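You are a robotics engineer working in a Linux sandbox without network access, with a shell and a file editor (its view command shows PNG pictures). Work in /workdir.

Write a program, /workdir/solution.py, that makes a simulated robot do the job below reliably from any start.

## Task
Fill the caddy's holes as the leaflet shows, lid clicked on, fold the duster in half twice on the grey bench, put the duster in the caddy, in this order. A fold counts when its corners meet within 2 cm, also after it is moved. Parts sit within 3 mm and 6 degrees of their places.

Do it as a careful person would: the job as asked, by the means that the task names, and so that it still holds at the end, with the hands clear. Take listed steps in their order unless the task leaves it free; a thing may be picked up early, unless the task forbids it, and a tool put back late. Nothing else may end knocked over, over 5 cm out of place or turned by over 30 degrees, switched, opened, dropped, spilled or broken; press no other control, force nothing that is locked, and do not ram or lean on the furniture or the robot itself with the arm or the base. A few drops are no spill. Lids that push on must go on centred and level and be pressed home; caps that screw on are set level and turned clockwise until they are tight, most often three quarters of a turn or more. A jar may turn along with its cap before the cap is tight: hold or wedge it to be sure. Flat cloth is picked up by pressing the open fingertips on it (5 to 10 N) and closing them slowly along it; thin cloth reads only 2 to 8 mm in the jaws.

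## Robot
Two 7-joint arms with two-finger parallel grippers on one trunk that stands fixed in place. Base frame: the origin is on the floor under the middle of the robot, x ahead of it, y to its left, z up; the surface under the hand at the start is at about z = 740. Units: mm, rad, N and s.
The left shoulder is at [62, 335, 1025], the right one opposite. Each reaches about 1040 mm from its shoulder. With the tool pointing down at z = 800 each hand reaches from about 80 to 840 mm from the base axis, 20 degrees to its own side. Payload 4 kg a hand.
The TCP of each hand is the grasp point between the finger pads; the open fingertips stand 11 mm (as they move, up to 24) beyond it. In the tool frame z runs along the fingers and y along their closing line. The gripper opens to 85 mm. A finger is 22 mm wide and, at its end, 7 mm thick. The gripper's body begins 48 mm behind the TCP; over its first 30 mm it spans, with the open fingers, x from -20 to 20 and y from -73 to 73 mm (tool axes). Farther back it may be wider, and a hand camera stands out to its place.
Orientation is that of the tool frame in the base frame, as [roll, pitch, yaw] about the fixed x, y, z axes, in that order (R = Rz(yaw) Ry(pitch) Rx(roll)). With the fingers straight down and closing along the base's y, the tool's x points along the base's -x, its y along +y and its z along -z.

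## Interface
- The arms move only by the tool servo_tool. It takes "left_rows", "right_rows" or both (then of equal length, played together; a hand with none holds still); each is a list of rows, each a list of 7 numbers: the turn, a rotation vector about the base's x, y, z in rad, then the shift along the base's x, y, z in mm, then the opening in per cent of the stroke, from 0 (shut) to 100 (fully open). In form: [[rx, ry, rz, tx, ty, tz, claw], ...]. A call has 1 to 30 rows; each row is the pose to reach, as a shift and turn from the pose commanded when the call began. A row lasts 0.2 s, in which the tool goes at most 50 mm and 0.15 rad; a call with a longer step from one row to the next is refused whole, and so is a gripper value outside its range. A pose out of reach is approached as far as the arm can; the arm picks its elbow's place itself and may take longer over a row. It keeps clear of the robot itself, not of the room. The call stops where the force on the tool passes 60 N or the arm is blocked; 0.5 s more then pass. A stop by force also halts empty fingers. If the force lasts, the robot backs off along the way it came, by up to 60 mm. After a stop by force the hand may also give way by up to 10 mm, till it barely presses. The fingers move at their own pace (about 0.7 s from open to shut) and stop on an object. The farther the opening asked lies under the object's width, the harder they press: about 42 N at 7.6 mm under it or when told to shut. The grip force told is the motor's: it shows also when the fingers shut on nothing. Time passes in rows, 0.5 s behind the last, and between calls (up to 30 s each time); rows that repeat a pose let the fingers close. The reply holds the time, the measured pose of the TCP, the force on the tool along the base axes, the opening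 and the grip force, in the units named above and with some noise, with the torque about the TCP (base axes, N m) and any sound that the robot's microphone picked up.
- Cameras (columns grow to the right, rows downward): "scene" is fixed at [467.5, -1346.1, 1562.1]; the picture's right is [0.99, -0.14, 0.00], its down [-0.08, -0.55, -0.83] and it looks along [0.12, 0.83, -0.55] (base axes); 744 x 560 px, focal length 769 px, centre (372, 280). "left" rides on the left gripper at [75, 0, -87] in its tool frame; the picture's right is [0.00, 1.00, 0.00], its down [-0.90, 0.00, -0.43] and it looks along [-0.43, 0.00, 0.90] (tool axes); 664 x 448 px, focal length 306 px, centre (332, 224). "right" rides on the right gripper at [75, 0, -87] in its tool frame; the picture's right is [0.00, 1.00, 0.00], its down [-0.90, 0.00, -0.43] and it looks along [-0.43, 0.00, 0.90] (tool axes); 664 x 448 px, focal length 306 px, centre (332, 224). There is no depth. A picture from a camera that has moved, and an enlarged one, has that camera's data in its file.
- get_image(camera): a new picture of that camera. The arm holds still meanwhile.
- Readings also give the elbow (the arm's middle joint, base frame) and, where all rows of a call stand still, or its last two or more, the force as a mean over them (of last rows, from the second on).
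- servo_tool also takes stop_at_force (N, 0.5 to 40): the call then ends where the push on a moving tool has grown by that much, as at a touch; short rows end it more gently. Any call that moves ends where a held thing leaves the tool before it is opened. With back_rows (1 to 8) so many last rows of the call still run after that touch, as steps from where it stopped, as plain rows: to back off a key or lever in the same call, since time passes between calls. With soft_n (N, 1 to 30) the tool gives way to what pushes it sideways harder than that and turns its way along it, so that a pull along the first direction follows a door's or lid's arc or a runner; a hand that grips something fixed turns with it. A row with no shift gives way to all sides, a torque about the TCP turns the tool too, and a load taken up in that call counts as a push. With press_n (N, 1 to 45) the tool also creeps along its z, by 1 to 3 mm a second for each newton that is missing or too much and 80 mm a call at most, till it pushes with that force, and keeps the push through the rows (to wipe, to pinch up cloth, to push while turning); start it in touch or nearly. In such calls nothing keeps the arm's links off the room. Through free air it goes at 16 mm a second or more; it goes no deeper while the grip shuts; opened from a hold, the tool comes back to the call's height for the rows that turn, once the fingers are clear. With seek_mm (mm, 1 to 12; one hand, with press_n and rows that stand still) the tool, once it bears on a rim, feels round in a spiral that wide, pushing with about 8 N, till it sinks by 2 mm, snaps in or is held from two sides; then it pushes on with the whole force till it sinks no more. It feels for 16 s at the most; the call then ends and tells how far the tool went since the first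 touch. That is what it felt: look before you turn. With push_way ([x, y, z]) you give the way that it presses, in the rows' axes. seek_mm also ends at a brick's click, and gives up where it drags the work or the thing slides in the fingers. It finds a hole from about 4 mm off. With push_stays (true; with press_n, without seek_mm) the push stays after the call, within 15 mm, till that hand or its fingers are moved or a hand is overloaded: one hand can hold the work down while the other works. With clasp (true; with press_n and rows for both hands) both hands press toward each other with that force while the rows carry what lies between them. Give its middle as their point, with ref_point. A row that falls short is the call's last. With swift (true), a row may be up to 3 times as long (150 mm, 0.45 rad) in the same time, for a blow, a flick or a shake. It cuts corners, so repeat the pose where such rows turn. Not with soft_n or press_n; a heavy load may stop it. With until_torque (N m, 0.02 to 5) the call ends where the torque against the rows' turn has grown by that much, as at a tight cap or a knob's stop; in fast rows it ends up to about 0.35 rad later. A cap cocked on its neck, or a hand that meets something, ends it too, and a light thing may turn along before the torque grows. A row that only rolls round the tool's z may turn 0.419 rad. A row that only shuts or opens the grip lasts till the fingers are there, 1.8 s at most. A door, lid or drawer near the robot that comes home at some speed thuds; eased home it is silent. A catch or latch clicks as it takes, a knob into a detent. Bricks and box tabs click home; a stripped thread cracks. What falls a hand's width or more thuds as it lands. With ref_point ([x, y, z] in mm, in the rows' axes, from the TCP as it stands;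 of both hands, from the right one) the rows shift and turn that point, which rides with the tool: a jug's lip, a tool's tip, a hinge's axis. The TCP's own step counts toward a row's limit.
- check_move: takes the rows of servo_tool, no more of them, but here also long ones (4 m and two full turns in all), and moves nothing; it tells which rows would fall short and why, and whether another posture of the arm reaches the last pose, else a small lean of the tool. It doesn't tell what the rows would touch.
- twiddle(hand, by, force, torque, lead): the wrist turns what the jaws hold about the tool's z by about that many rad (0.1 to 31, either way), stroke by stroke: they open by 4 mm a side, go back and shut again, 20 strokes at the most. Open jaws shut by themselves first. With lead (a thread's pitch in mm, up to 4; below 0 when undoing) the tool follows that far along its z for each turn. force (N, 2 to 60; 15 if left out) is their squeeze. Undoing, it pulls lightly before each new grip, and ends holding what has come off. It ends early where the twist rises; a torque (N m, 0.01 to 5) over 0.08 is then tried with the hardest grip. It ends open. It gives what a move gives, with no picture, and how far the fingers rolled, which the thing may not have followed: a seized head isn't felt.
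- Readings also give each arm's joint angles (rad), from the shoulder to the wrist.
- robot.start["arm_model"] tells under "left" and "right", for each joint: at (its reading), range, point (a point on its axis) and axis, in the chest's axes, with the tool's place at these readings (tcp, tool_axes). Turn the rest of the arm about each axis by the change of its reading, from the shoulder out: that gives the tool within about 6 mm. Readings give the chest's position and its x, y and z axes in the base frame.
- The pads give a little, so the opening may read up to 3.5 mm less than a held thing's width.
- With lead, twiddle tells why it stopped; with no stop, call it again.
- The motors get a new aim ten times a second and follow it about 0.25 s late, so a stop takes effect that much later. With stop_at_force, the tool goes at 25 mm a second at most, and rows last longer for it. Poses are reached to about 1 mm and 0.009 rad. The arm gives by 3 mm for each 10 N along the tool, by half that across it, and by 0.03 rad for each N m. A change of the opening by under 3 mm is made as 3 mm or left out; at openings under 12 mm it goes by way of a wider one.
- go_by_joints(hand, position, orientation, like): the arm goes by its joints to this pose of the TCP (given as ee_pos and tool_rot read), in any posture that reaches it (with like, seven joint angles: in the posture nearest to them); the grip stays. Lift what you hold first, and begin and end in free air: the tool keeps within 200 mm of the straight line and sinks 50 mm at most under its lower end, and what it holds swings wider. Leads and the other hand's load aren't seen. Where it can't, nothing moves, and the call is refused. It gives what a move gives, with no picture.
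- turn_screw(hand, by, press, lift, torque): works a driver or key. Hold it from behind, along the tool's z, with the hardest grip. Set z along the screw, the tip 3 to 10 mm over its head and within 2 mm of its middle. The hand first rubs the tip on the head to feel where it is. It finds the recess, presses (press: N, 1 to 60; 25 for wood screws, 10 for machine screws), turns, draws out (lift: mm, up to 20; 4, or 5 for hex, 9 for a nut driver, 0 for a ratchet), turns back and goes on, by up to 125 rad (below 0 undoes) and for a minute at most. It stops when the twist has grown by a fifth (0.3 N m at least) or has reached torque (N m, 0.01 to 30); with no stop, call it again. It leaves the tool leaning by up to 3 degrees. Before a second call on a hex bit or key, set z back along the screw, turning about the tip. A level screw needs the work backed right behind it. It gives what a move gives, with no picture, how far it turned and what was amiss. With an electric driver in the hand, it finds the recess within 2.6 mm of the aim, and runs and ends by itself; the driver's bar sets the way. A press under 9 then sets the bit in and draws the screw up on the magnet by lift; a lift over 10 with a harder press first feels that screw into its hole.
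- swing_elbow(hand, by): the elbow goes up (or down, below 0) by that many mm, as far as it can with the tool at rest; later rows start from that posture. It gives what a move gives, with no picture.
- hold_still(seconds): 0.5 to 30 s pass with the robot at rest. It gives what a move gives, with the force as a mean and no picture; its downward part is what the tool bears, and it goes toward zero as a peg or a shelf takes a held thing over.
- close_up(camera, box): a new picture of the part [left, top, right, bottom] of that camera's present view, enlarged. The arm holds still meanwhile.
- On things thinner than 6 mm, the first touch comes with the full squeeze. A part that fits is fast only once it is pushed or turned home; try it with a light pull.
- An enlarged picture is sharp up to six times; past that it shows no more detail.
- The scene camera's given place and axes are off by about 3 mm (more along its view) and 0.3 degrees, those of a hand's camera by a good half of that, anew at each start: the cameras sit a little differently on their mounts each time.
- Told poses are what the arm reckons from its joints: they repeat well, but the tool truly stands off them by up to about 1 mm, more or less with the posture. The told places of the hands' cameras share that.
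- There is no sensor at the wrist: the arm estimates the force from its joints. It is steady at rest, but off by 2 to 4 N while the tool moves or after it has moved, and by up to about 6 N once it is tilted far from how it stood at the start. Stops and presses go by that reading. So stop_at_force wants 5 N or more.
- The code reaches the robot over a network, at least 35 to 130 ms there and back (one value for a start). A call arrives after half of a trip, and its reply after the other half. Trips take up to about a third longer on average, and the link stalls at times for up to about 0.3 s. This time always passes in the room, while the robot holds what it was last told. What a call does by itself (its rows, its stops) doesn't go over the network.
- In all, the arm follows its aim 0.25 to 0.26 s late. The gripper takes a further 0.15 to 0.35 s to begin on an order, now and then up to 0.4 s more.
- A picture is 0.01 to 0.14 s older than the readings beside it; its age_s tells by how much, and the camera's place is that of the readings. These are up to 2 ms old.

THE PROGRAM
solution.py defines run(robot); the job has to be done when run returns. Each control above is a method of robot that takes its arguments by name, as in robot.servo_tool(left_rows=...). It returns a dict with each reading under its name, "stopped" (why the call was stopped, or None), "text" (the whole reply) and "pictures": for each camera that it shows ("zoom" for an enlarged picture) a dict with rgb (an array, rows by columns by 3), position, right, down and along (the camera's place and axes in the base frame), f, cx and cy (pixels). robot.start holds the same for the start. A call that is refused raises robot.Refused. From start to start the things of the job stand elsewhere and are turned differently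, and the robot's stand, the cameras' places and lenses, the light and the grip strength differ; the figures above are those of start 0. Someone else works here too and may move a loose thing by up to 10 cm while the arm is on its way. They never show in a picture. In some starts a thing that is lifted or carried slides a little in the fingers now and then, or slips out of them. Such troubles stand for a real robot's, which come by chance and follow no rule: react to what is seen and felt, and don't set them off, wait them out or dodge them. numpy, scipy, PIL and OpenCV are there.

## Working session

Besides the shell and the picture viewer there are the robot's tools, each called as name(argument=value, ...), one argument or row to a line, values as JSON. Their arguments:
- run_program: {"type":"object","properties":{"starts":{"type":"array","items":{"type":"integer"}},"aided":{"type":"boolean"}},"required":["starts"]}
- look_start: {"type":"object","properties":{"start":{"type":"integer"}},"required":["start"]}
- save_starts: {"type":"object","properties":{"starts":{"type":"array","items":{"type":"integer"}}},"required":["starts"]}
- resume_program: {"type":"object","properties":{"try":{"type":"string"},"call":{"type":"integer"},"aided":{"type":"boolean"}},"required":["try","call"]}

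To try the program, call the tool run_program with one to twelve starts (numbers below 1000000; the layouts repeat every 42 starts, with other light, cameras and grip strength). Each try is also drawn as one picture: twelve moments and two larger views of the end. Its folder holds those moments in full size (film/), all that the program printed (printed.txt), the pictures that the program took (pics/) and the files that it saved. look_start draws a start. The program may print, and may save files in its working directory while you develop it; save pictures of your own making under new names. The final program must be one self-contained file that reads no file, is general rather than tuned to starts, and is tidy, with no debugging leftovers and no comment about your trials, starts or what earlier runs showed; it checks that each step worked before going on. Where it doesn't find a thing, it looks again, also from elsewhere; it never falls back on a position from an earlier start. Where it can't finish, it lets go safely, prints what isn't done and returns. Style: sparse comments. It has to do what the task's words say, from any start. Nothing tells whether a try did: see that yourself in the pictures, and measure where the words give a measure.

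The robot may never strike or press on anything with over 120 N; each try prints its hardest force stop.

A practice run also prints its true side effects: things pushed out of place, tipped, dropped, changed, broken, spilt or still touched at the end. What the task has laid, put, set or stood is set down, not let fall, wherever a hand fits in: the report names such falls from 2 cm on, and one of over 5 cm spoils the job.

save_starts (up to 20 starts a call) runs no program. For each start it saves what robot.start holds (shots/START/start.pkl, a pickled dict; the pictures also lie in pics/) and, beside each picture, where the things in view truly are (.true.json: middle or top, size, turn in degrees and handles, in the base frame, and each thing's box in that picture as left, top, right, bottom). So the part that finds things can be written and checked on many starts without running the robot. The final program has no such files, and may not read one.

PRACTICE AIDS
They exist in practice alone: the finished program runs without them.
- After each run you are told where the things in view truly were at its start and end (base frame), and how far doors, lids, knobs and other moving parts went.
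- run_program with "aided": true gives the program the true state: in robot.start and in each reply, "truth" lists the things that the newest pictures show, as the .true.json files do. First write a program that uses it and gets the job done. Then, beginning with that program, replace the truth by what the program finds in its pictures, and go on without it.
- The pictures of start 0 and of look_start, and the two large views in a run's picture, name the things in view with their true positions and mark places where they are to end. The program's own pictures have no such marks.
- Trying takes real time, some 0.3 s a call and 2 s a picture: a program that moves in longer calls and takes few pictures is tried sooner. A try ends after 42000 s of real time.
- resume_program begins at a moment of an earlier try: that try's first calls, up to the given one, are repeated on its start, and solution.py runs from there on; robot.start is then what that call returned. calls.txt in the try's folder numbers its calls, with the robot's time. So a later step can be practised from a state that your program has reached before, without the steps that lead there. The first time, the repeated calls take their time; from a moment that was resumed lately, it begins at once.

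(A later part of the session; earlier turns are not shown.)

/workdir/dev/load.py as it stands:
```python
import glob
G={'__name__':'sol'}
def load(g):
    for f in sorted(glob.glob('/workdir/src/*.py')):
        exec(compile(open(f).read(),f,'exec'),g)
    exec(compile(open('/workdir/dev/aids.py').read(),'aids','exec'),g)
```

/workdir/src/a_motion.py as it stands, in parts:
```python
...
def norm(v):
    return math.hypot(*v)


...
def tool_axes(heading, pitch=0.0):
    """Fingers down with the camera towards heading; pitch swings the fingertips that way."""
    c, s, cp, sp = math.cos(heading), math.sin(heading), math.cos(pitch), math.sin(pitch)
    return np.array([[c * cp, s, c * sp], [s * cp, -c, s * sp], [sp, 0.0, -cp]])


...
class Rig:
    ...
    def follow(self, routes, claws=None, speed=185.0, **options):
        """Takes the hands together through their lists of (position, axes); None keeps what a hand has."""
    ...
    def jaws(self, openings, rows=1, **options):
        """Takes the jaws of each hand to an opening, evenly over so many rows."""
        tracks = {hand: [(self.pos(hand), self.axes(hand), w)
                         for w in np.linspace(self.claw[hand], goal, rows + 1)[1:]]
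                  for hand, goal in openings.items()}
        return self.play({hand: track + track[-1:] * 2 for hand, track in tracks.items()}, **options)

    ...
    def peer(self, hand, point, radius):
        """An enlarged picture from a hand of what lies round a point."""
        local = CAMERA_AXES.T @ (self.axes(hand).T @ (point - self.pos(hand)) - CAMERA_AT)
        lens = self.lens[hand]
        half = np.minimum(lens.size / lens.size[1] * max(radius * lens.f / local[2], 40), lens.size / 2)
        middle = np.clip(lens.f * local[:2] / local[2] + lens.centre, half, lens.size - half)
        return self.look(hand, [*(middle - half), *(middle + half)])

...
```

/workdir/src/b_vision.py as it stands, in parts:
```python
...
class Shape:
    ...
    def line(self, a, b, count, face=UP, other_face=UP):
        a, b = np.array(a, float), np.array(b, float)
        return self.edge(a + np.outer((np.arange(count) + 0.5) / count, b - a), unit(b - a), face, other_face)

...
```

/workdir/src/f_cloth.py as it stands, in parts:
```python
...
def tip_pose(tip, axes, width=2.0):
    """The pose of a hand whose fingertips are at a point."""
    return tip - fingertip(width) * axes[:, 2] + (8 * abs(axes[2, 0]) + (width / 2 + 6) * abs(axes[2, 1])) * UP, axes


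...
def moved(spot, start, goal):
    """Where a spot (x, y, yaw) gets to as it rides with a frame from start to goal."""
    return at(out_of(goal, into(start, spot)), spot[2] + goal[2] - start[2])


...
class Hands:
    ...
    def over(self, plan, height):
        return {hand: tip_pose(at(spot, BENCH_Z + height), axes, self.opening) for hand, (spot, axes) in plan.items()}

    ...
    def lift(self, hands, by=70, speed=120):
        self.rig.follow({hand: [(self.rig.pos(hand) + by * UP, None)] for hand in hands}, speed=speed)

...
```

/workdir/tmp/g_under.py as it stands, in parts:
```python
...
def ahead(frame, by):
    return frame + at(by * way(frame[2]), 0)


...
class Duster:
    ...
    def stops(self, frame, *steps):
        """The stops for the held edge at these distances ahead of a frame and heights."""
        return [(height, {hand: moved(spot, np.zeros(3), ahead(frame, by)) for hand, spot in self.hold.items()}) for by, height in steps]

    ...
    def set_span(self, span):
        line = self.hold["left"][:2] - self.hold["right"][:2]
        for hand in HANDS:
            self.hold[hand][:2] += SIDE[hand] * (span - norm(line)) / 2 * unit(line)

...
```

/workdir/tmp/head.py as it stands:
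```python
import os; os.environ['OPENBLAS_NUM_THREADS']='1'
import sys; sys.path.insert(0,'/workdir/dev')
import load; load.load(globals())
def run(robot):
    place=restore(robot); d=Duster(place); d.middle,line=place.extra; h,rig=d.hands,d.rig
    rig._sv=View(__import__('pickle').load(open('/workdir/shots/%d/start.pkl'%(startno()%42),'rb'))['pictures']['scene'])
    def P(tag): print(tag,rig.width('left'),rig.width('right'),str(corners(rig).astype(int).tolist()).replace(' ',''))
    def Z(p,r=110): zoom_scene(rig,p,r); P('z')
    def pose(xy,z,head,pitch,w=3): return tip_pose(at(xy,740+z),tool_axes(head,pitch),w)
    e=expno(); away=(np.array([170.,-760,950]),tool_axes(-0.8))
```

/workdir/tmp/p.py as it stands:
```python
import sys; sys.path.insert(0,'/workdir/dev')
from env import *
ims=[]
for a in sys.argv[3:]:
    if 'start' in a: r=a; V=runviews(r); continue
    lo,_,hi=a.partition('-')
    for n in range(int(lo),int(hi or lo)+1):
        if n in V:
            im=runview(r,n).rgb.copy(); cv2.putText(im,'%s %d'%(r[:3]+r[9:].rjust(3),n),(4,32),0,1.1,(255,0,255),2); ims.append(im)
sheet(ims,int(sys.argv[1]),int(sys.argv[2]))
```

View /workdir/tmp/a.png

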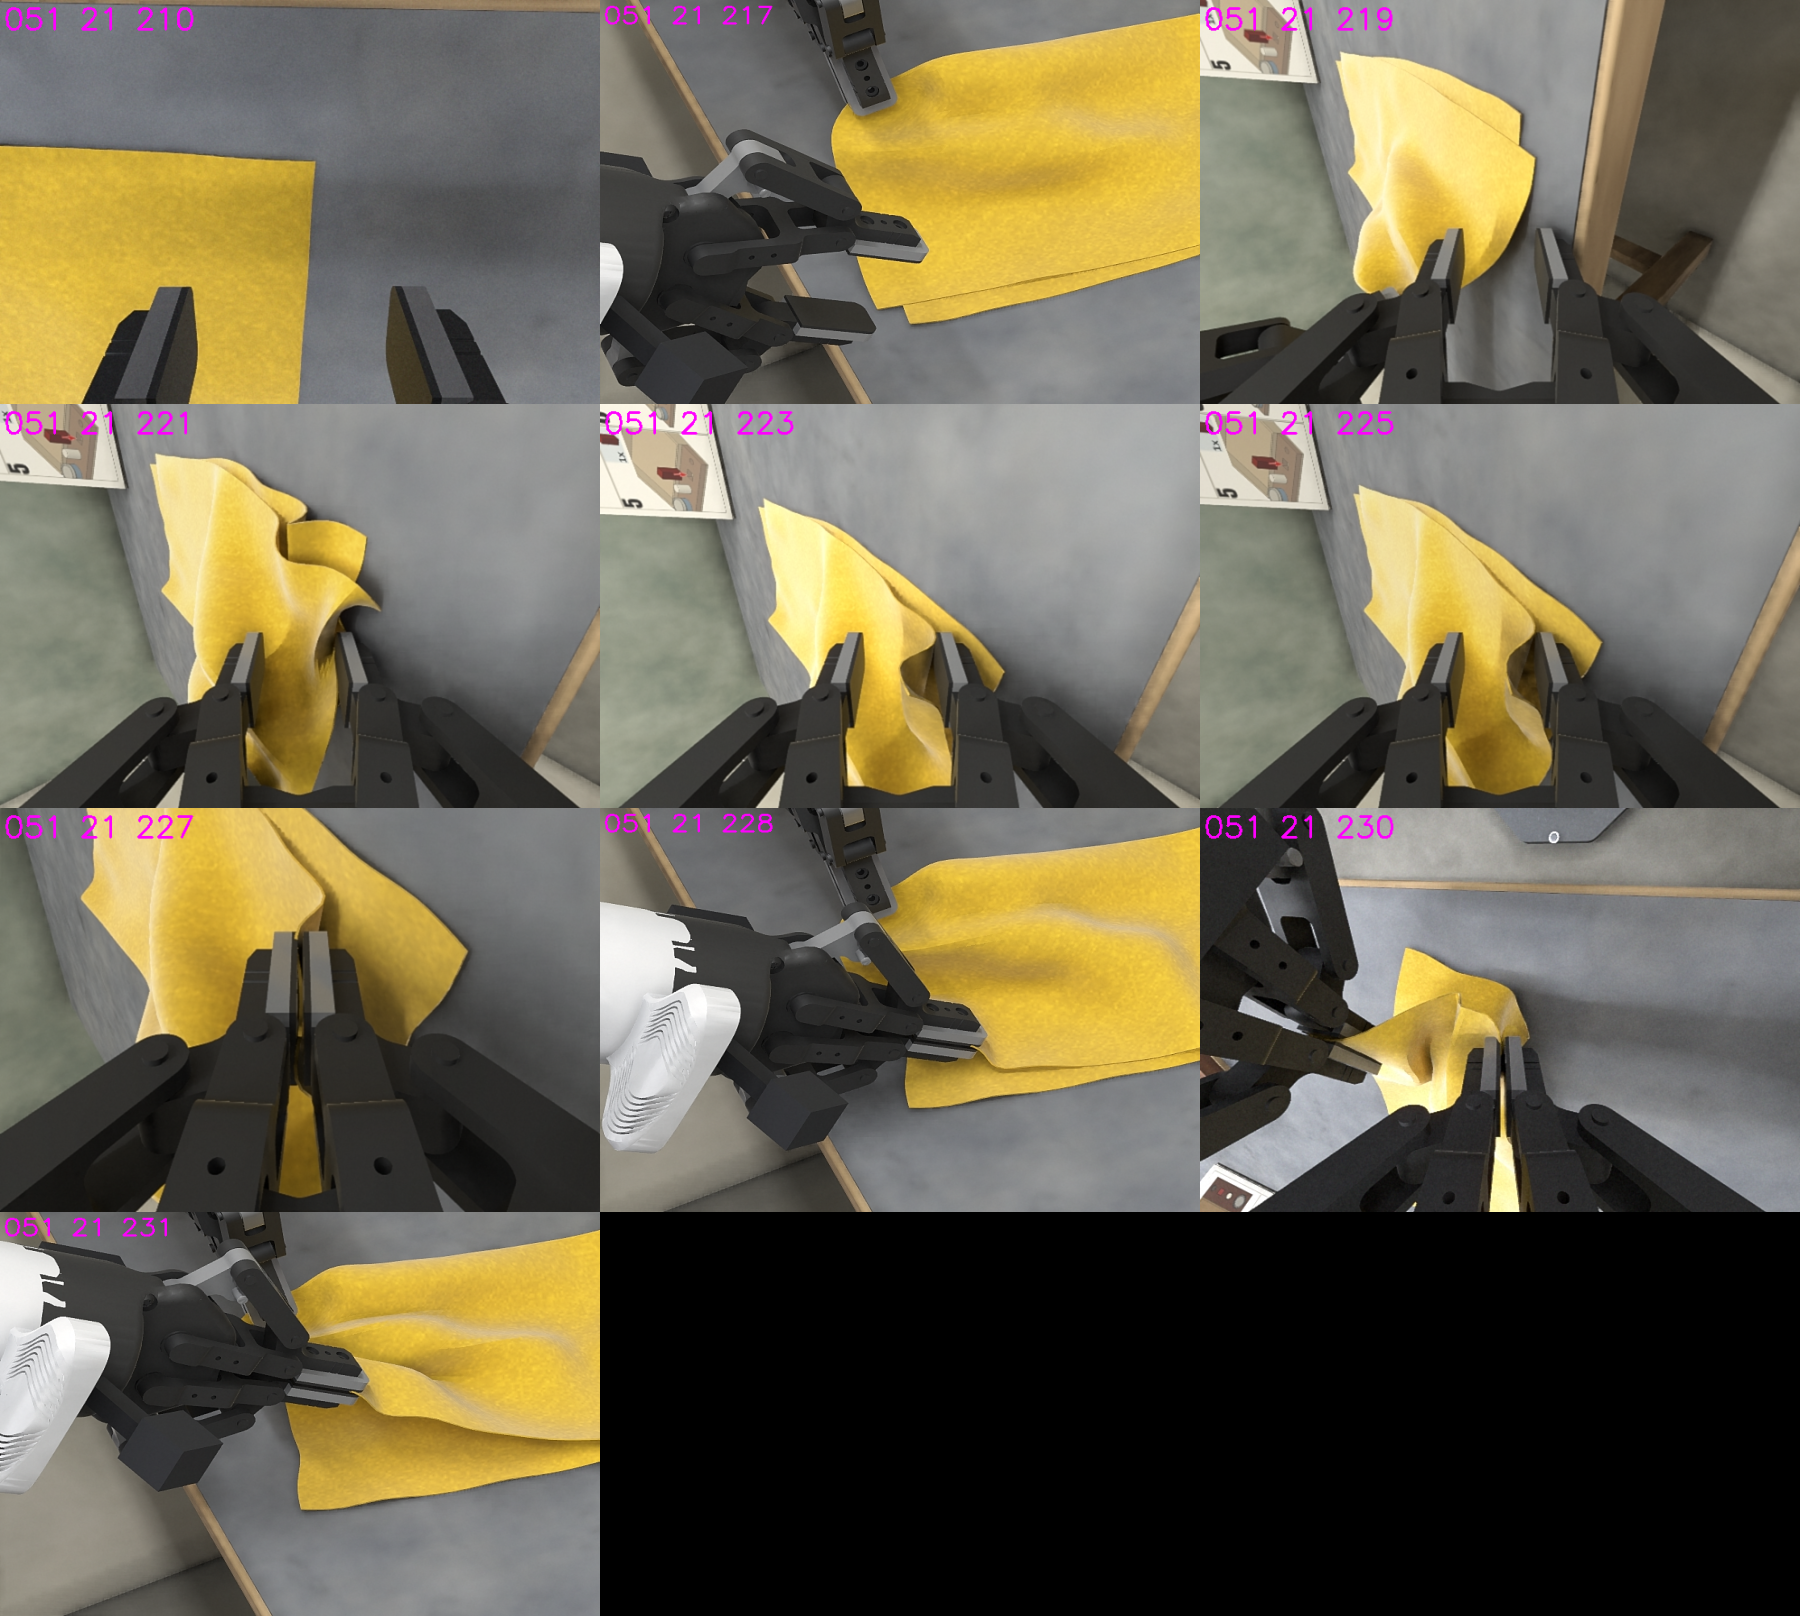

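```bash
cd /workdir; for r in 045 046 047; do echo == $r; tail -n +12 runs/${r}_start21/solution.py; cat runs/${r}_start21/printed.txt; done; python3 tmp/p.py 4 480 045_start21 208-250 046_start21 208-250
```

```text
== 045
    plan={'left':(ahead(line,60),tool_axes(line[2],-0.1)),'right':(ahead(line+[0,0,-math.pi],56),tool_axes(line[2]-math.pi,-0.05))}
    rig.follow({hd:[p] for hd,p in h.over(plan,70).items()},dict.fromkeys(HANDS,W))
    def touch(hs):
        for z,sp in ((8,80),(2,14)): rig.follow({hd:[h.over(plan,z)[hd]] for hd in hs},speed=sp)
        rig.jaws({hd:rig.claw[hd] for hd in hs},1,**PR)
    if lead:
        touch(['left']); rig.jaws({'left':W-lead},2+lead//8,**PR); touch(['right'])
    else: touch(HANDS)
    def look(): [rig.peer(hd,h.tip(hd),60) for hd in HANDS]
    rig.jaws({hd:min(rig.claw[hd],40) for hd in HANDS},6,**PR); look()
    rig.jaws(dict.fromkeys(HANDS,0),7,**PR); P('shut'); h.lift(HANDS,40,60); look()
    start=line+[0,0,-math.pi/2]; goal=ahead(start,40)
    d.hold={hd:moved(at(h.tip(hd),s[2]),start,np.zeros(3)) for hd,(s,_) in plan.items()}
    def go(*st): rig.follow({hd:[tip_pose(at(sp[hd],740+z),plan[hd][1]) for z,sp in d.stops(goal,*st)] for hd in HANDS},speed=100)
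    go((-40,170),(-190,175)); Z(at(ahead(goal,-190),840),110)
    go((-190,150),(-140,118),(-22,20),(0,6)); Z(at(line,750),100)
shut 2.3 6.5 [[404,-57,742],[643,-56,741],[654,-47,742],[395,-54,742]]
z 2.3 2.9 [[363,-32,784],[370,-35,789],[386,-26,774],[359,-25,774]]
z 2.3 2.9 [[428,-50,741],[444,-34,741],[427,-21,741],[424,-44,741]]
== 046
    plan={'left':(ahead(line,60),tool_axes(line[2],-0.1)),'right':(ahead(line+[0,0,-math.pi],56),tool_axes(line[2]-math.pi,-0.05))}
    rig.follow({hd:[p] for hd,p in h.over(plan,70).items()},dict.fromkeys(HANDS,W))
    def touch(hs):
        for z,sp in ((8,80),(2,14)): rig.follow({hd:[h.over(plan,z)[hd]] for hd in hs},speed=sp)
        rig.jaws({hd:rig.claw[hd] for hd in hs},1,**PR)
    if lead:
        touch(['left']); rig.jaws({'left':W-lead},2+lead//8,**PR); touch(['right'])
    else: touch(HANDS)
    def look(): [rig.peer(hd,h.tip(hd),60) for hd in HANDS]
    rig.jaws({hd:min(rig.claw[hd],40) for hd in HANDS},6,**PR); look()
    rig.jaws(dict.fromkeys(HANDS,0),7,**PR); P('shut'); h.lift(HANDS,40,60); look()
    start=line+[0,0,-math.pi/2]; goal=ahead(start,40)
    d.hold={hd:moved(at(h.tip(hd),s[2]),start,np.zeros(3)) for hd,(s,_) in plan.items()}
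    def go(*st): rig.follow({hd:[tip_pose(at(sp[hd],740+z),plan[hd][1]) for z,sp in d.stops(goal,*st)] for hd in HANDS},speed=100)
    go((-40,170),(-190,175)); Z(at(ahead(goal,-190),840),110)
    go((-190,150),(-140,118),(-22,20),(0,6)); Z(at(line,750),100)
shut 2.3 6.0 [[404,-60,742],[639,-53,741],[654,-46,744],[399,-59,741]]
z 2.3 2.9 [[377,-63,795],[379,-47,797],[393,-29,785],[370,-54,778]]
z 2.3 3.1 [[449,-79,741],[451,-58,741],[432,-46,741],[429,-67,743]]
== 047
    plan={'left':(ahead(line,60),tool_axes(line[2],-0.1)),'right':(ahead(line+[0,0,-math.pi],56),tool_axes(line[2]-math.pi,-0.05))}
    rig.follow({hd:[p] for hd,p in h.over(plan,70).items()},dict.fromkeys(HANDS,W))
    def touch(hs):
        for z,sp in ((8,80),(2,14)): rig.follow({hd:[h.over(plan,z)[hd]] for hd in hs},speed=sp)
        rig.jaws({hd:rig.claw[hd] for hd in hs},1,**PR)
    if lead:
        touch(['left']); rig.jaws({'left':W-lead},2+lead//8,**PR); touch(['right'])
    else: touch(HANDS)
    def look(): [rig.peer(hd,h.tip(hd),60) for hd in HANDS]
    rig.jaws({hd:min(rig.claw[hd],40) for hd in HANDS},6,**PR); look()
    rig.jaws(dict.fromkeys(HANDS,0),7,**PR); P('shut'); h.lift(HANDS,40,60); look()
    start=line+[0,0,-math.pi/2]; goal=ahead(start,40)
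    d.hold={hd:moved(at(h.tip(hd),s[2]),start,np.zeros(3)) for hd,(s,_) in plan.items()}
    def go(*st): rig.follow({hd:[tip_pose(at(sp[hd],740+z),plan[hd][1]) for z,sp in d.stops(goal,*st)] for hd in HANDS},speed=100)
    go((-40,170),(-190,175)); Z(at(ahead(goal,-190),840),110)
    go((-190,150),(-140,118),(-22,20),(0,6)); Z(at(line,750),100)
shut 3.1 13.3 [[384,-36,742],[623,-57,741],[645,-51,745],[382,-36,741]]
z 3.1 13.3 [[352,-4,775],[364,-52,812],[384,-16,773],[381,16,741]]
z 3.1 13.3 [[409,-11,741],[460,-59,753],[442,-10,741],[379,24,741]]
```

View /workdir/tmp/a.png

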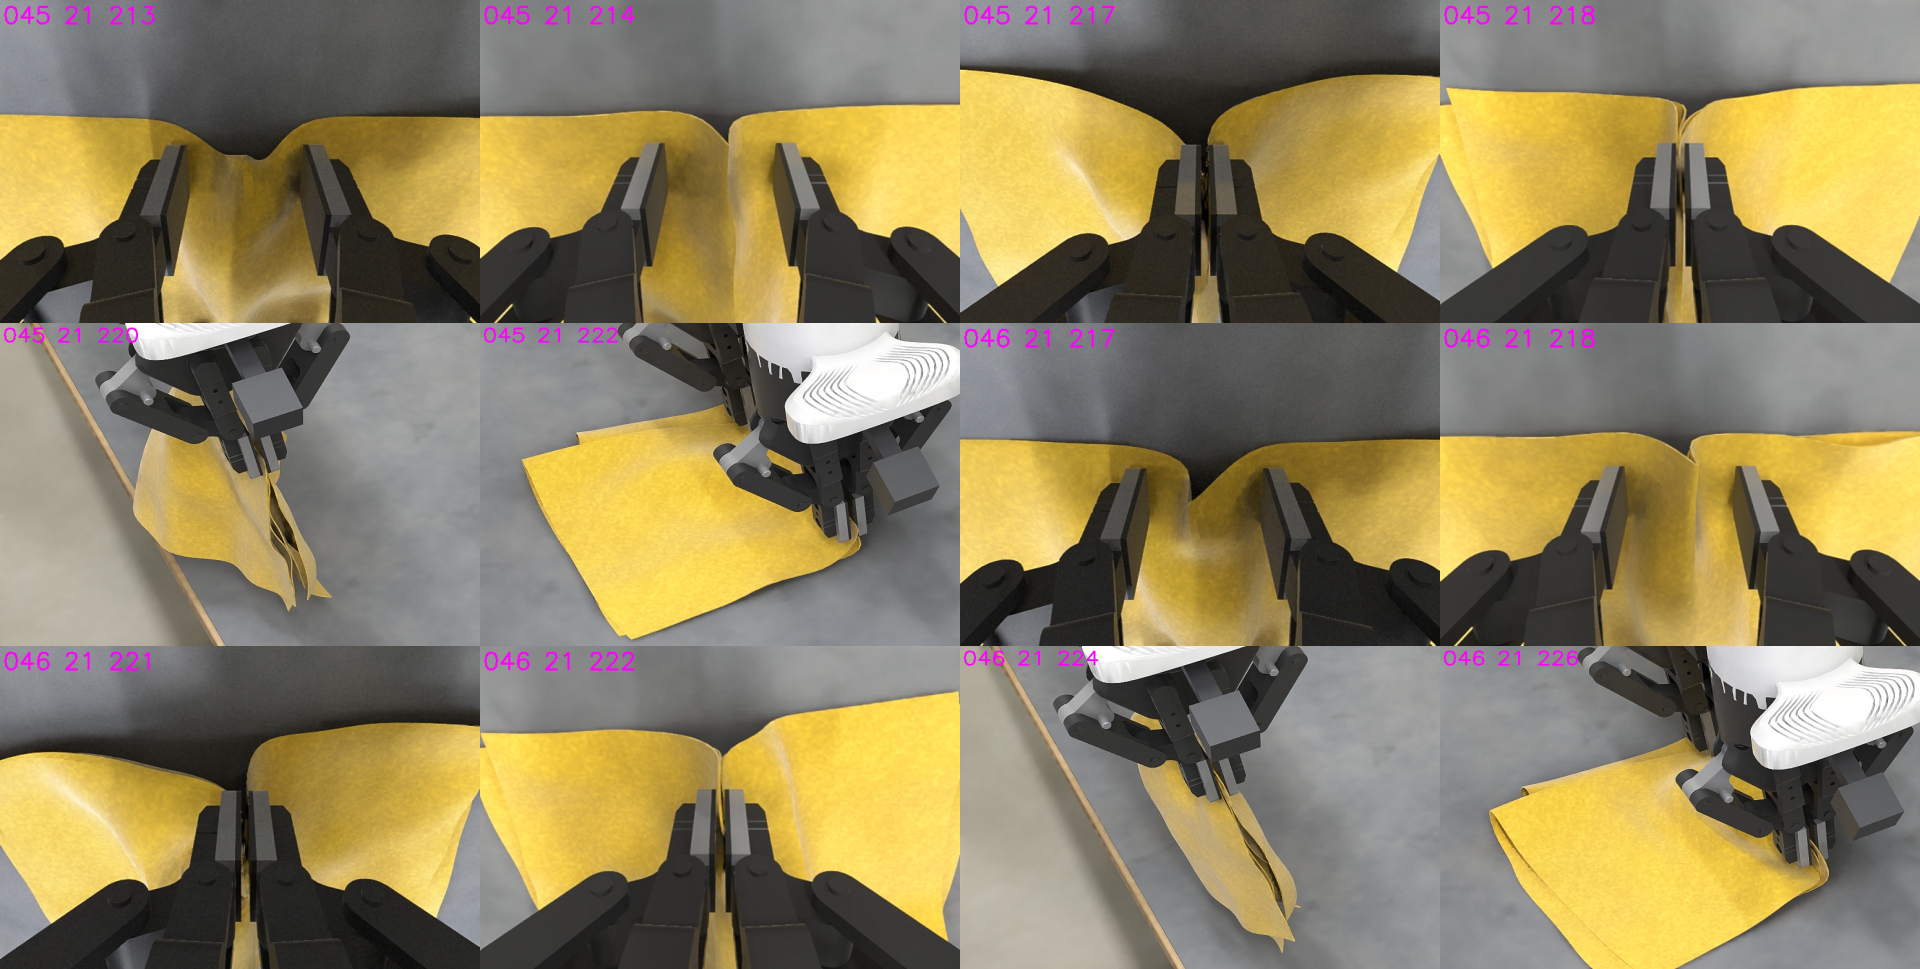

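```bash
cd /workdir; echo 0 > tmp/exp; cat tmp/head.py - > solution.py <<'EOF'
    stages,ci,oi,F=[((40,72),9,14,9),((72,),9,14,9),((40,),9,14,9)][e]
    print(line.tolist()); line=np.array([522.,21,math.pi/2+0.005]); PR={**PRESS,'press_n':F}
    plan={'left':(ahead(line,77-ci),tool_axes(line[2],-0.03)),'right':(ahead(line+[0,0,-math.pi],77-oi),tool_axes(line[2]-math.pi,-0.03))}
    def look(): [rig.peer(hd,h.tip(hd),60) for hd in HANDS]
    h.opening=stages[0]
    rig.follow({hd:[p] for hd,p in h.over(plan,70).items()},dict.fromkeys(HANDS,h.opening))
    for W in stages:
        h.opening=W; rig.jaws(dict.fromkeys(HANDS,W),2)
        for z,sp in ((8,80),(2,14)): rig.follow({hd:[p] for hd,p in h.over(plan,z).items()},speed=sp)
        rig.jaws(dict.fromkeys(HANDS,W),1,**PR)
        rig.jaws(dict.fromkeys(HANDS,W/2),W//12,**PR); look()
        rig.jaws(dict.fromkeys(HANDS,0),W//12,**PR); P('shut'); h.lift(HANDS,5,20)
    h.lift(HANDS,35,60); look()
    start=line+[0,0,-math.pi/2]; goal=ahead(start,40)
    d.hold={hd:moved(at(h.tip(hd),s[2]),start,np.zeros(3)) for hd,(s,_) in plan.items()}
    d.set_span(norm(h.tip('left')-h.tip('right'))+3)
    def go(*st): rig.follow({hd:[tip_pose(at(sp[hd],740+z),plan[hd][1]) for z,sp in d.stops(goal,*st)] for hd in HANDS},speed=100)
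    go((-40,170),(-190,175)); Z(at(ahead(goal,-190),840),110)
    go((-190,150),(-140,118),(-22,20),(0,6)); Z(at(line,750),100)
EOF
```

```text
(no output)
```

resume_program(
  try="044_start21",
  call=207,
  aided=true,
)

```text
start 21: the program ran to its end; ended at 426 s after 26 calls; force stops 0; side effects: pk cloth is still touched; picture: runs/052_start21/film.png
truly, at the start (base frame, mm): wooden caddy middle [560.0, -427.0, 757.0], turned -147.0 degrees; blue polish can middle [440.0, 119.0, 761.0], turned -165.0 degrees; white lime stick middle [455.0, -145.0, 768.0], turned 70.0 degrees; red rouge bar middle [416.0, -15.0, 771.0], turned 55.0 degrees; dabbing brush middle [384.0, -122.0, 781.0], turned -94.0 degrees; can lid middle [436.0, 245.0, 745.0], turned -158.0 degrees; duster middle [651.0, 141.0, 760.0], its own corners [[682.0, 242.0, 741.0], [663.0, 145.0, 741.0], [612.0, 3.0, 741.0], [648.0, 116.0, 756.0]], 19% lying open; grey bench top [675.0, -180.0, 740.0], turned -90.0 degrees; caddy top [583.0, -462.0, 746.0], turned -147.0 degrees
truly, at the end (base frame, mm): wooden caddy middle [560.0, -427.0, 757.0], turned -147.0 degrees; blue polish can middle [561.0, -292.0, 767.0], turned 139.0 degrees; white lime stick middle [505.0, -328.0, 774.0], turned 73.0 degrees; red rouge bar middle [463.0, -357.0, 777.0], turned 33.0 degrees; dabbing brush middle [423.0, -382.0, 788.0], turned -91.0 degrees; can lid middle [561.0, -292.0, 786.0], turned -169.0 degrees; duster middle [515.0, 13.0, 749.0], its own corners [[434.0, -47.0, 743.0], [509.0, -53.0, 742.0], [459.0, -39.0, 742.0], [445.0, -57.0, 741.0]], 20% lying open; grey bench top [675.0, -180.0, 740.0], turned -90.0 degrees; caddy top [583.0, -463.0, 746.0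], turned -147.0 degrees; leaflet middle [883.0, -241.0, 873.0], turned -98.0 degrees
[520.0234990145077, 17.04239726690861, 1.5581244736960815]
shut 2.1 1.6 [[397,-66,742],[660,-56,741],[676,-44,745],[385,-59,742]]
shut 2.1 2.9 [[402,-57,742],[633,-62,741],[662,-44,746],[404,-60,741]]
z 2.1 2.9 [[354,-48,790],[397,-54,813],[407,-26,773],[357,-59,798]]
z 2.1 2.9 [[434,-47,743],[509,-53,743],[459,-39,742],[445,-57,741]]
```

resume_program(
  try="044_start21",
  call=207,
  aided=true,
)

```text
start 21: the program ran to its end; ended at 412 s after 17 calls; force stops 0; side effects: pk cloth is still touched; picture: runs/053_start21/film.png
truly, at the start (base frame, mm): wooden caddy middle [560.0, -427.0, 757.0], turned -147.0 degrees; blue polish can middle [440.0, 119.0, 761.0], turned -165.0 degrees; white lime stick middle [455.0, -145.0, 768.0], turned 70.0 degrees; red rouge bar middle [416.0, -15.0, 771.0], turned 55.0 degrees; dabbing brush middle [384.0, -122.0, 781.0], turned -94.0 degrees; can lid middle [436.0, 245.0, 745.0], turned -158.0 degrees; duster middle [651.0, 141.0, 760.0], its own corners [[682.0, 242.0, 741.0], [663.0, 145.0, 741.0], [612.0, 3.0, 741.0], [648.0, 116.0, 756.0]], 19% lying open; grey bench top [675.0, -180.0, 740.0], turned -90.0 degrees; caddy top [583.0, -462.0, 746.0], turned -147.0 degrees
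truly, at the end (base frame, mm): wooden caddy middle [560.0, -427.0, 757.0], turned -147.0 degrees; blue polish can middle [561.0, -292.0, 767.0], turned 139.0 degrees; white lime stick middle [505.0, -328.0, 774.0], turned 73.0 degrees; red rouge bar middle [463.0, -357.0, 777.0], turned 33.0 degrees; dabbing brush middle [423.0, -382.0, 788.0], turned -91.0 degrees; can lid middle [561.0, -292.0, 786.0], turned -169.0 degrees; duster middle [495.0, 39.0, 751.0], its own corners [[432.0, -61.0, 741.0], [478.0, -56.0, 741.0], [446.0, 47.0, 742.0], [376.0, 72.0, 742.0]], 30% lying open; grey bench top [675.0, -180.0, 740.0], turned -90.0 degrees; caddy top [583.0, -463.0, 746.0], turned -147.0 degrees; leaflet middle [883.0, -241.0, 873.0], turned -98.0 degrees
[520.0234990145077, 17.04239726690861, 1.5581244736960815]
shut 2.1 14.3 [[395,-53,742],[649,-54,741],[656,-48,741],[396,-54,742]]
z 2.1 8.1 [[363,-57,788],[370,-46,802],[416,73,741],[380,44,741]]
z 2.1 8.1 [[432,-61,741],[478,-56,741],[446,47,742],[376,72,742]]
```

resume_program(
  try="044_start21",
  call=207,
  aided=true,
)

```text
start 21: the program ran to its end; ended at 409 s after 17 calls; force stops 0; side effects: pk cloth is still touched; picture: runs/054_start21/film.png
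truly, at the start (base frame, mm): wooden caddy middle [560.0, -427.0, 757.0], turned -147.0 degrees; blue polish can middle [440.0, 119.0, 761.0], turned -165.0 degrees; white lime stick middle [455.0, -145.0, 768.0], turned 70.0 degrees; red rouge bar middle [416.0, -15.0, 771.0], turned 55.0 degrees; dabbing brush middle [384.0, -122.0, 781.0], turned -94.0 degrees; can lid middle [436.0, 245.0, 745.0], turned -158.0 degrees; duster middle [651.0, 141.0, 760.0], its own corners [[682.0, 242.0, 741.0], [663.0, 145.0, 741.0], [612.0, 3.0, 741.0], [648.0, 116.0, 756.0]], 19% lying open; grey bench top [675.0, -180.0, 740.0], turned -90.0 degrees; caddy top [583.0, -462.0, 746.0], turned -147.0 degrees
truly, at the end (base frame, mm): wooden caddy middle [560.0, -427.0, 757.0], turned -147.0 degrees; blue polish can middle [561.0, -292.0, 767.0], turned 139.0 degrees; white lime stick middle [505.0, -328.0, 774.0], turned 73.0 degrees; red rouge bar middle [463.0, -357.0, 777.0], turned 33.0 degrees; dabbing brush middle [423.0, -382.0, 788.0], turned -91.0 degrees; can lid middle [561.0, -292.0, 786.0], turned -169.0 degrees; duster middle [483.0, 39.0, 751.0], its own corners [[434.0, -83.0, 741.0], [457.0, -61.0, 741.0], [442.0, 125.0, 741.0], [454.0, 4.0, 740.0]], 32% lying open; grey bench top [675.0, -180.0, 740.0], turned -90.0 degrees; caddy top [583.0, -463.0, 746.0], turned -147.0 degrees; leaflet middle [883.0, -241.0, 873.0], turned -98.0 degrees
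[520.0234990145077, 17.04239726690861, 1.5581244736960815]
shut 1.6 1.6 [[385,-58,742],[661,-56,741],[676,-46,745],[378,-55,742]]
z 1.6 1.6 [[366,-80,787],[369,-44,781],[433,111,741],[404,5,742]]
z 1.6 1.6 [[434,-83,741],[457,-61,741],[442,125,741],[454,4,740]]
```

```bash
cd /workdir; python3 tmp/p.py 4 480 052_start21 208-250 053_start21 208-250 054_start21 208-250
```

```text
(no output)
```

View /workdir/tmp/a.png

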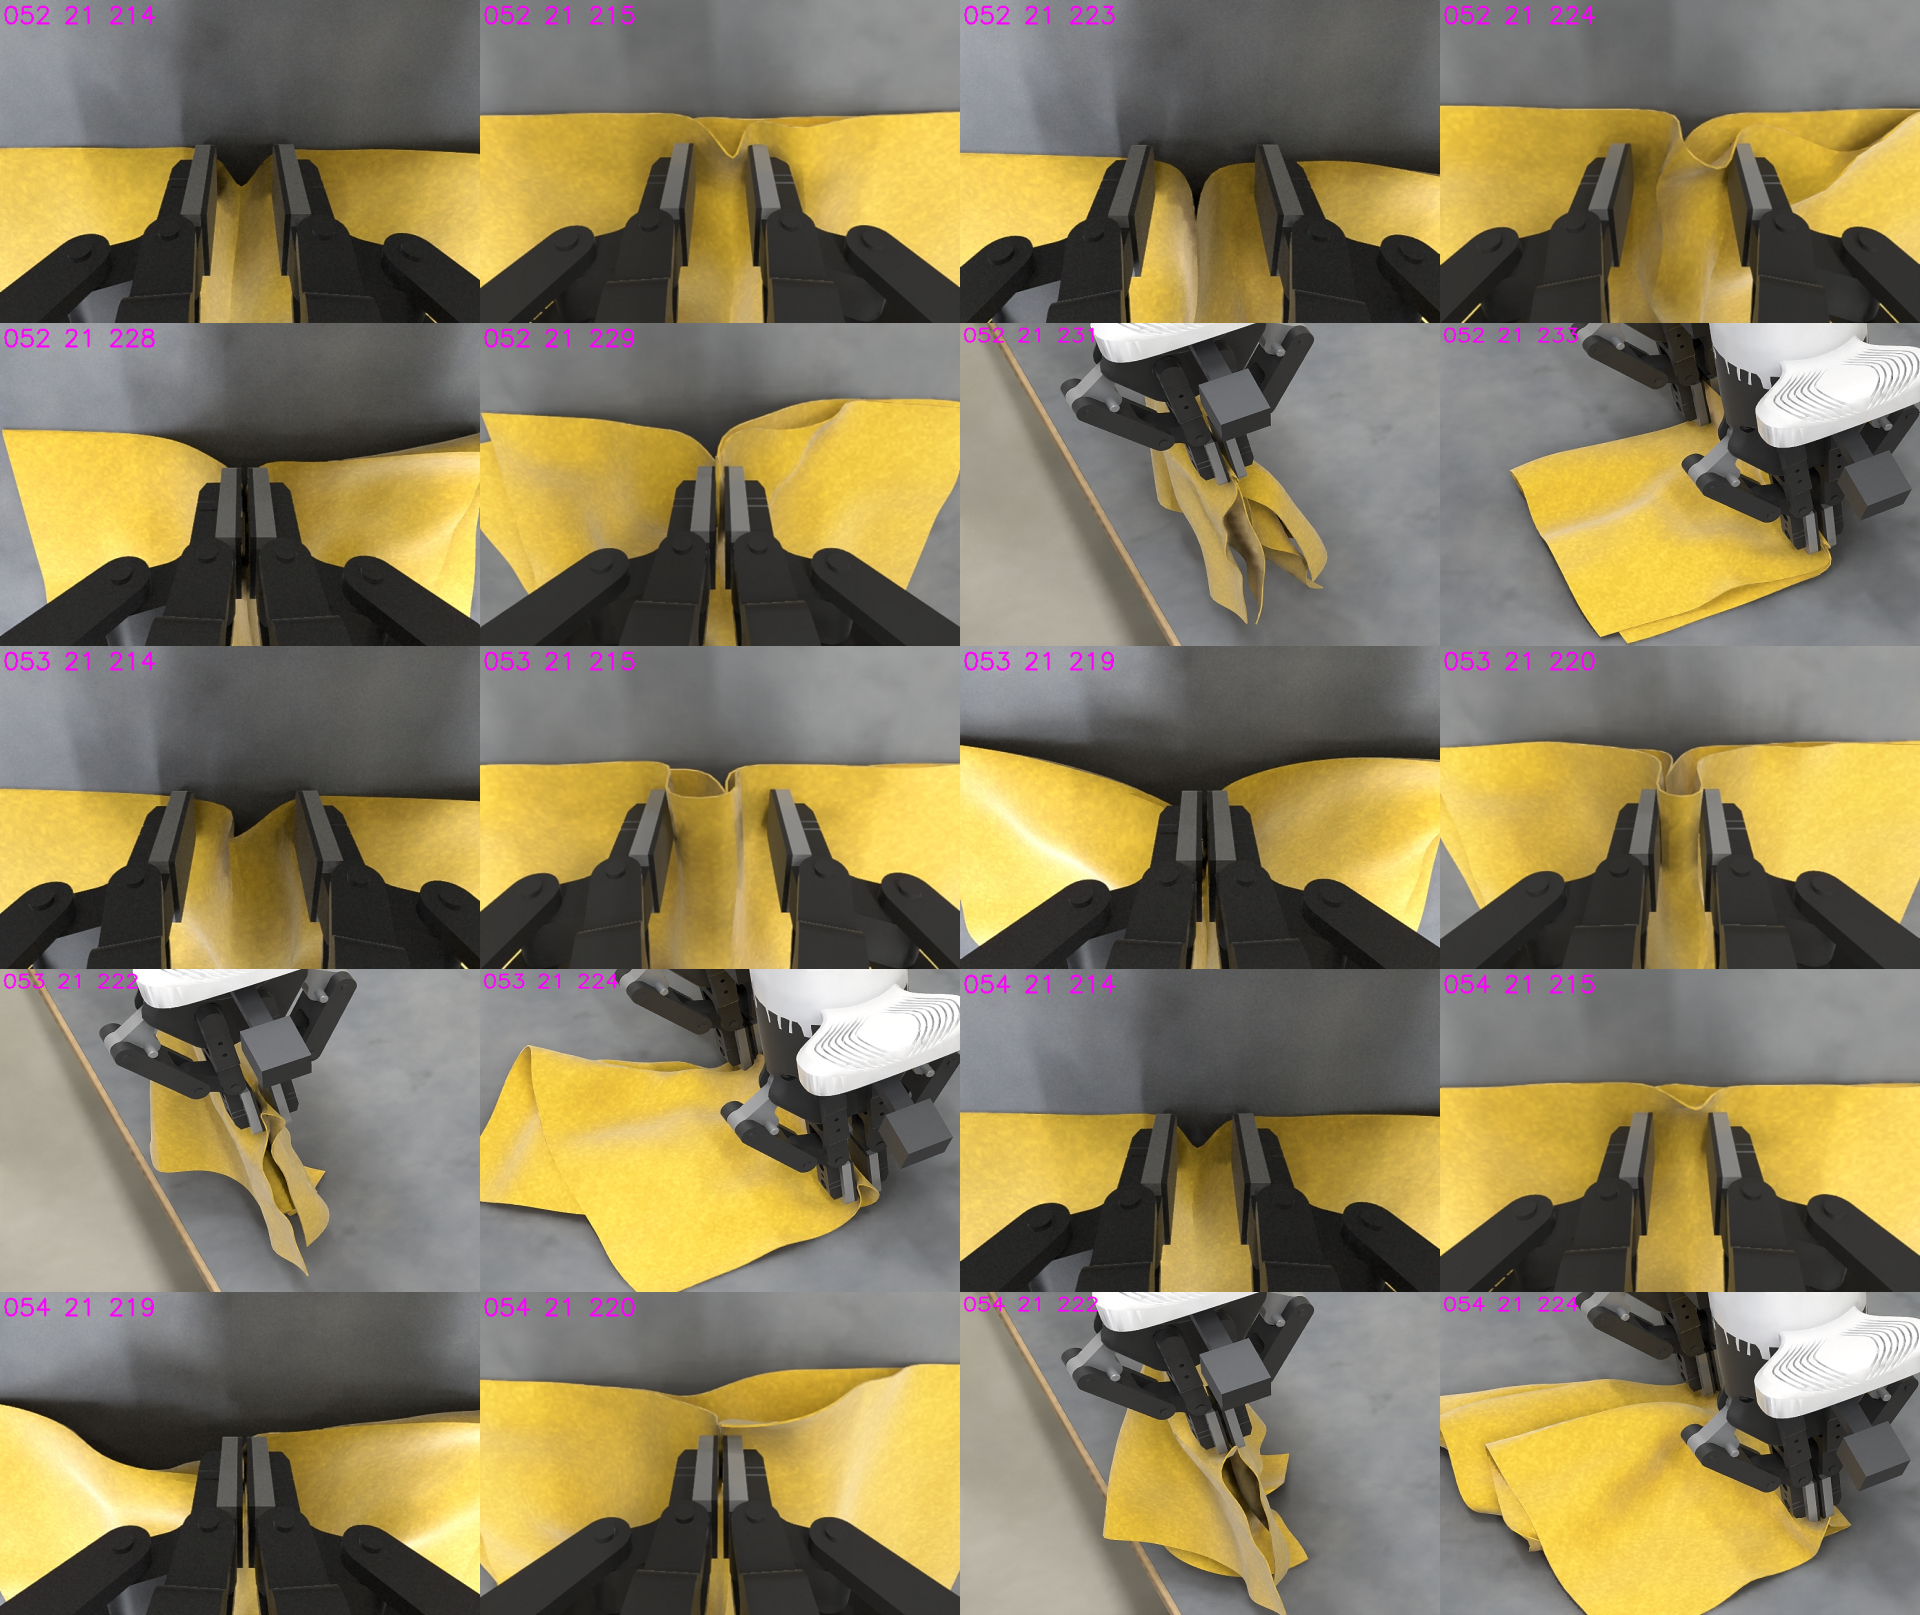

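```bash
cd /workdir; for r in 022 024 025 030; do echo == $r; tail -n +6 runs/${r}_start*/solution.py | cut -c1-220 | head -32; cat runs/${r}_start*/printed.txt | cut -c1-200; done
```

```text
== 022
    place=restore(robot); d=Duster(place); d.middle,line=place.extra; h,rig=d.hands,d.rig
    rig._sv=View(__import__('pickle').load(open('/workdir/shots/21/start.pkl','rb'))['pictures']['scene'])
    Z=lambda r=100:zoom_scene(rig,at(line,770),r)
    e=expno()
    def pinch(u,v,opening,force,rows):
        h.opening=opening
        spot=at(out_of(line,(u,v)),line[2]); _,plan=h.plan({'left':spot},{'left':spot})
        h.touch(plan,force); rig.jaws({'left':0},rows,press_n=force,push_way=DOWN); return plan
    if e==0:
        plan=pinch(60,0,84,8,12); Z(); print(rig.width('left'),corners(rig).astype(int).tolist())
        for k in (30,30,40):
            h.lift(plan,k,50); Z(); print(rig.width('left'),corners(rig).astype(int).tolist())
    else:
        for v,f,rows in ((0,30,12),(-90,3,26),(90,16,2)):
            plan=pinch(-54,v,66,f,rows); w=rig.width('left'); h.lift(plan,25,50); Z(); print(f,w,rig.width('left'))
            h.lift(plan,-23,50); h.stroke({'left':np.zeros(2)},66,8,press_n=5,push_way=DOWN); h.lift(plan)
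        Z()
3.6 [[387, 98, 742], [668, 118, 741], [672, 123, 741], [388, 97, 741]]
3.6 [[392, 100, 742], [662, 121, 741], [667, 127, 741], [392, 99, 741]]
3.6 [[407, 104, 742], [650, 126, 741], [655, 131, 741], [408, 103, 741]]
3.6 [[448, 103, 742], [619, 135, 741], [624, 140, 741], [447, 106, 741]]
== 024
    rig._sv=View(__import__('pickle').load(open('/workdir/shots/21/start.pkl','rb'))['pictures']['scene'])
    def Z(p,r=110):
        zoom_scene(rig,p,r); print(rig.width('left'),rig.width('right'),corners(rig).astype(int).tolist())
    e=expno(); away=(np.array([170.,-760,950]),tool_axes(-0.8))
    h.opening=84; hd=line[2]
    O=out_of(line,(62,0)); N=out_of(line,(-58,0))
    def pose(xy,z,head,pitch,w=3): return tip_pose(at(xy,740+z),tool_axes(head,pitch),w)
    if e==0:
        PARK['right']=away
        plan={'left':(at(O,hd+math.pi),tool_axes(hd+math.pi,0.3))}
        h.touch(plan,7); rig.jaws({'left':0},12,press_n=7,push_way=DOWN)
        rig.follow({'left':[pose(line,100,hd+math.pi,0.3),pose(line,230,hd+math.pi,0.1)]},speed=100); Z(at(line,870),130)
        rig.follow({'left':[pose(line,230,0,-0.3)]},speed=100); Z(at(line,870),130)
        rig.follow({'left':[pose(line[:2]+[0,y],z,0,-0.3) for y,z in ((-130,200),(-60,160),(80,25),(110,4))]},speed=100); Z(at(line,750))
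    else:
        plan={'left':(at(O,hd),tool_axes(hd,-0.35))}
        B=lambda z,w:pose(N+18*way(hd),z,hd+math.pi,-0.6,w)
        h.go({**h.over(plan,70),'right':pose(N-30*way(hd),70,hd+math.pi,-0.6,70)},84)
        for z,sp in ((7,80),(1,14)): rig.follow({'left':[h.over(plan,z)['left']]},speed=sp)
        rig.jaws({'left':84},1,press_n=7,push_way=DOWN); rig.jaws({'left':0},12,press_n=7,push_way=DOWN)
        h.lift(plan,60,50)
        rig.follow({'right':[B(50,70),B(5,70)]},{'right':70},60); rig.look('right')
        rig.play({'right':[(*B(5,w),w) for w in list(np.linspace(70,0,9))+[0,0]]}); rig.look('right'); print(rig.width('left'),rig.width('right'))
        plan={k:(at(h.tip(k),split_axes(rig.axes(k))[0]),None) for k in HANDS}
        start=at((plan['left'][0]+plan['right'][0])/2,hd-math.pi/2); goal=start+[50,0,0]
        d.trail(plan,start,goal,HALF,45,15)
        rig.jaws(dict.fromkeys(HANDS, 14), 1)
        rig.follow({hand: [(rig.pos(hand) + at(u * way(goal[2]), z), None) for u, z in ((10, 14), (50, 14), (55, 70))] for hand in HANDS},dict.fromkeys(HANDS, 30), 60)
        h.go({'right':away},85); Z(at(line,750))
3.6 84.8 [[494, 93, 813], [538, 97, 813], [527, 89, 802], [486, 95, 803]]
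3.6 84.8 [[561, 128, 798], [559, 161, 798], [553, 153, 790], [538, 124, 791]]
3.6 84.8 [[568, 104, 742], [577, 123, 741], [563, 113, 741], [548, 98, 744]]
== 025
    rig._sv=View(__import__('pickle').load(open('/workdir/shots/21/start.pkl','rb'))['pictures']['scene'])
    def Z(p,r=110):
        zoom_scene(rig,p,r); print(rig.width('left'),rig.width('right'),corners(rig).astype(int).tolist())
    e=expno(); away=(np.array([170.,-760,950]),tool_axes(-0.8))
    h.opening=84; hd=line[2]
    O=out_of(line,(62,0)); N=out_of(line,(-58,0))
    def pose(xy,z,head,pitch,w=3): return tip_pose(at(xy,740+z),tool_axes(head,pitch),w)
    if e==0:
        PARK['right']=away
        plan={'left':(at(O,hd+math.pi),tool_axes(hd+math.pi,0.3))}
        h.touch(plan,7); rig.jaws({'left':0},12,press_n=7,push_way=DOWN)
        rig.follow({'left':[pose(line,100,hd+math.pi,0.3),pose(line,230,hd+math.pi,0.1)]},speed=100); Z(at(line,870),130)
        rig.follow({'left':[pose(line,230,0,-0.3)]},speed=100); Z(at(line,870),130)
        rig.follow({'left':[pose(line[:2]+[0,y],z,0,-0.3) for y,z in ((-130,200),(-60,160),(80,25),(110,4))]},speed=100); Z(at(line,750))
    else:
        plan={'left':(at(O,hd),tool_axes(hd,-0.35))}
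        B=lambda z,w:pose(N+18*way(hd),z,hd+math.pi,-0.6,w)
        h.go({**h.over(plan,70),'right':pose(N-30*way(hd),70,hd+math.pi,-0.6,70)},84)
        for z,sp in ((7,80),(1,14)): rig.follow({'left':[h.over(plan,z)['left']]},speed=sp)
        rig.jaws({'left':84},1,press_n=7,push_way=DOWN); rig.jaws({'left':0},12,press_n=7,push_way=DOWN)
        h.lift(plan,60,50)
        rig.follow({'right':[B(50,70),B(5,70)]},{'right':70},60); rig.look('right')
        rig.play({'right':[(*B(5,w),w) for w in list(np.linspace(70,0,9))+[0,0]]}); rig.look('right'); print(rig.width('left'),rig.width('right'))
        plan={k:(at(h.tip(k),split_axes(rig.axes(k))[0]),None) for k in HANDS}
        start=at((plan['left'][0]+plan['right'][0])/2,hd-math.pi/2); goal=start+[50,0,0]
        d.trail(plan,start,goal,HALF,45,15)
        rig.jaws(dict.fromkeys(HANDS, 14), 1)
        rig.follow({hand: [(rig.pos(hand) + at(u * way(goal[2]), z), None) for u, z in ((10, 14), (50, 14), (55, 70))] for hand in HANDS},dict.fromkeys(HANDS, 30), 60)
        h.go({'right':away},85); Z(at(line,750))
3.6 4.4
29.6 85.3 [[485, 81, 742], [493, 88, 741], [491, 75, 742], [439, 119, 743]]
== 030
    rig._sv=View(__import__('pickle').load(open('/workdir/shots/%d/start.pkl'%(startno()%42),'rb'))['pictures']['scene'])
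    def P(tag): print(tag,rig.width('left'),rig.width('right'),str(corners(rig).astype(int).tolist()).replace(' ',''))
    def Z(p,r=110): zoom_scene(rig,p,r); P('z')
    def pose(xy,z,head,pitch,w=3): return tip_pose(at(xy,740+z),tool_axes(head,pitch),w)
    e=expno(); away=(np.array([170.,-760,950]),tool_axes(-0.8))
    PARK['right']=away
    for end in (-1,1):
        k=corners(rig)[[0,3] if end<0 else [1,2]]; tip=np.array([(k[:,0]*end).max()*end,k[:,1].min()])
        if e==0:
            out=-math.pi/2+end*math.pi/4; h.opening,depth=((62,17),(50,11))[end>0]
            spot=at(tip-depth*way(out),out)
            plan={'left':(spot,tool_axes(out,0.06))}
            h.touch(plan,4)
            rig.jaws({'left':0},10,press_n=4,push_way=DOWN)
        else:
            W,phi=((30,0.08),(46,0.06))[end>0]; h.opening=W; o=np.array([end,0.])
            spot=at(tip+[0,18]+(6-W/2)*o,-math.pi/2); ax=lambda f:leaning(-math.pi/2,-f*o)
            plan={'left':(spot,ax(phi))}
            h.touch(plan,4); p=rig.pos('left')
            T=[(s,phi,W) for s in (4,8,12)]+[(12+i,phi*(1-i/3),W-2*i) for i in (1,2,3,4)]+[(12+(W-w)/2,-phi/3,w) for w in list(np.linspace(W-8,0,7)[1:])+[0,0]]
            rig.play({'left':[(p-at(s*o,0),ax(f),w) for s,f,w in T]},press_n=4,push_way=DOWN)
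        Z(at(spot,755),50)
        h.lift(plan,50,50); Z(at(spot,780),60)
        h.lift(plan,-47,50); rig.jaws({'left':60},4); h.lift(plan); Z(at(spot,755),50)
z 1.6 29.9 [[398,88,742],[670,78,741],[678,85,742],[376,79,741]]
z 1.6 29.9 [[394,88,789],[664,76,741],[678,85,743],[368,78,742]]
z 60.3 29.9 [[358,85,757],[664,76,741],[677,85,744],[364,75,744]]
z 6.5 46.0 [[360,84,757],[626,87,770],[627,95,761],[366,74,744]]
z 2.1 46.0 [[359,81,755],[626,86,818],[626,102,810],[366,74,744]]
z 60.3 46.0 [[357,81,755],[649,71,766],[641,96,768],[364,74,744]]
```

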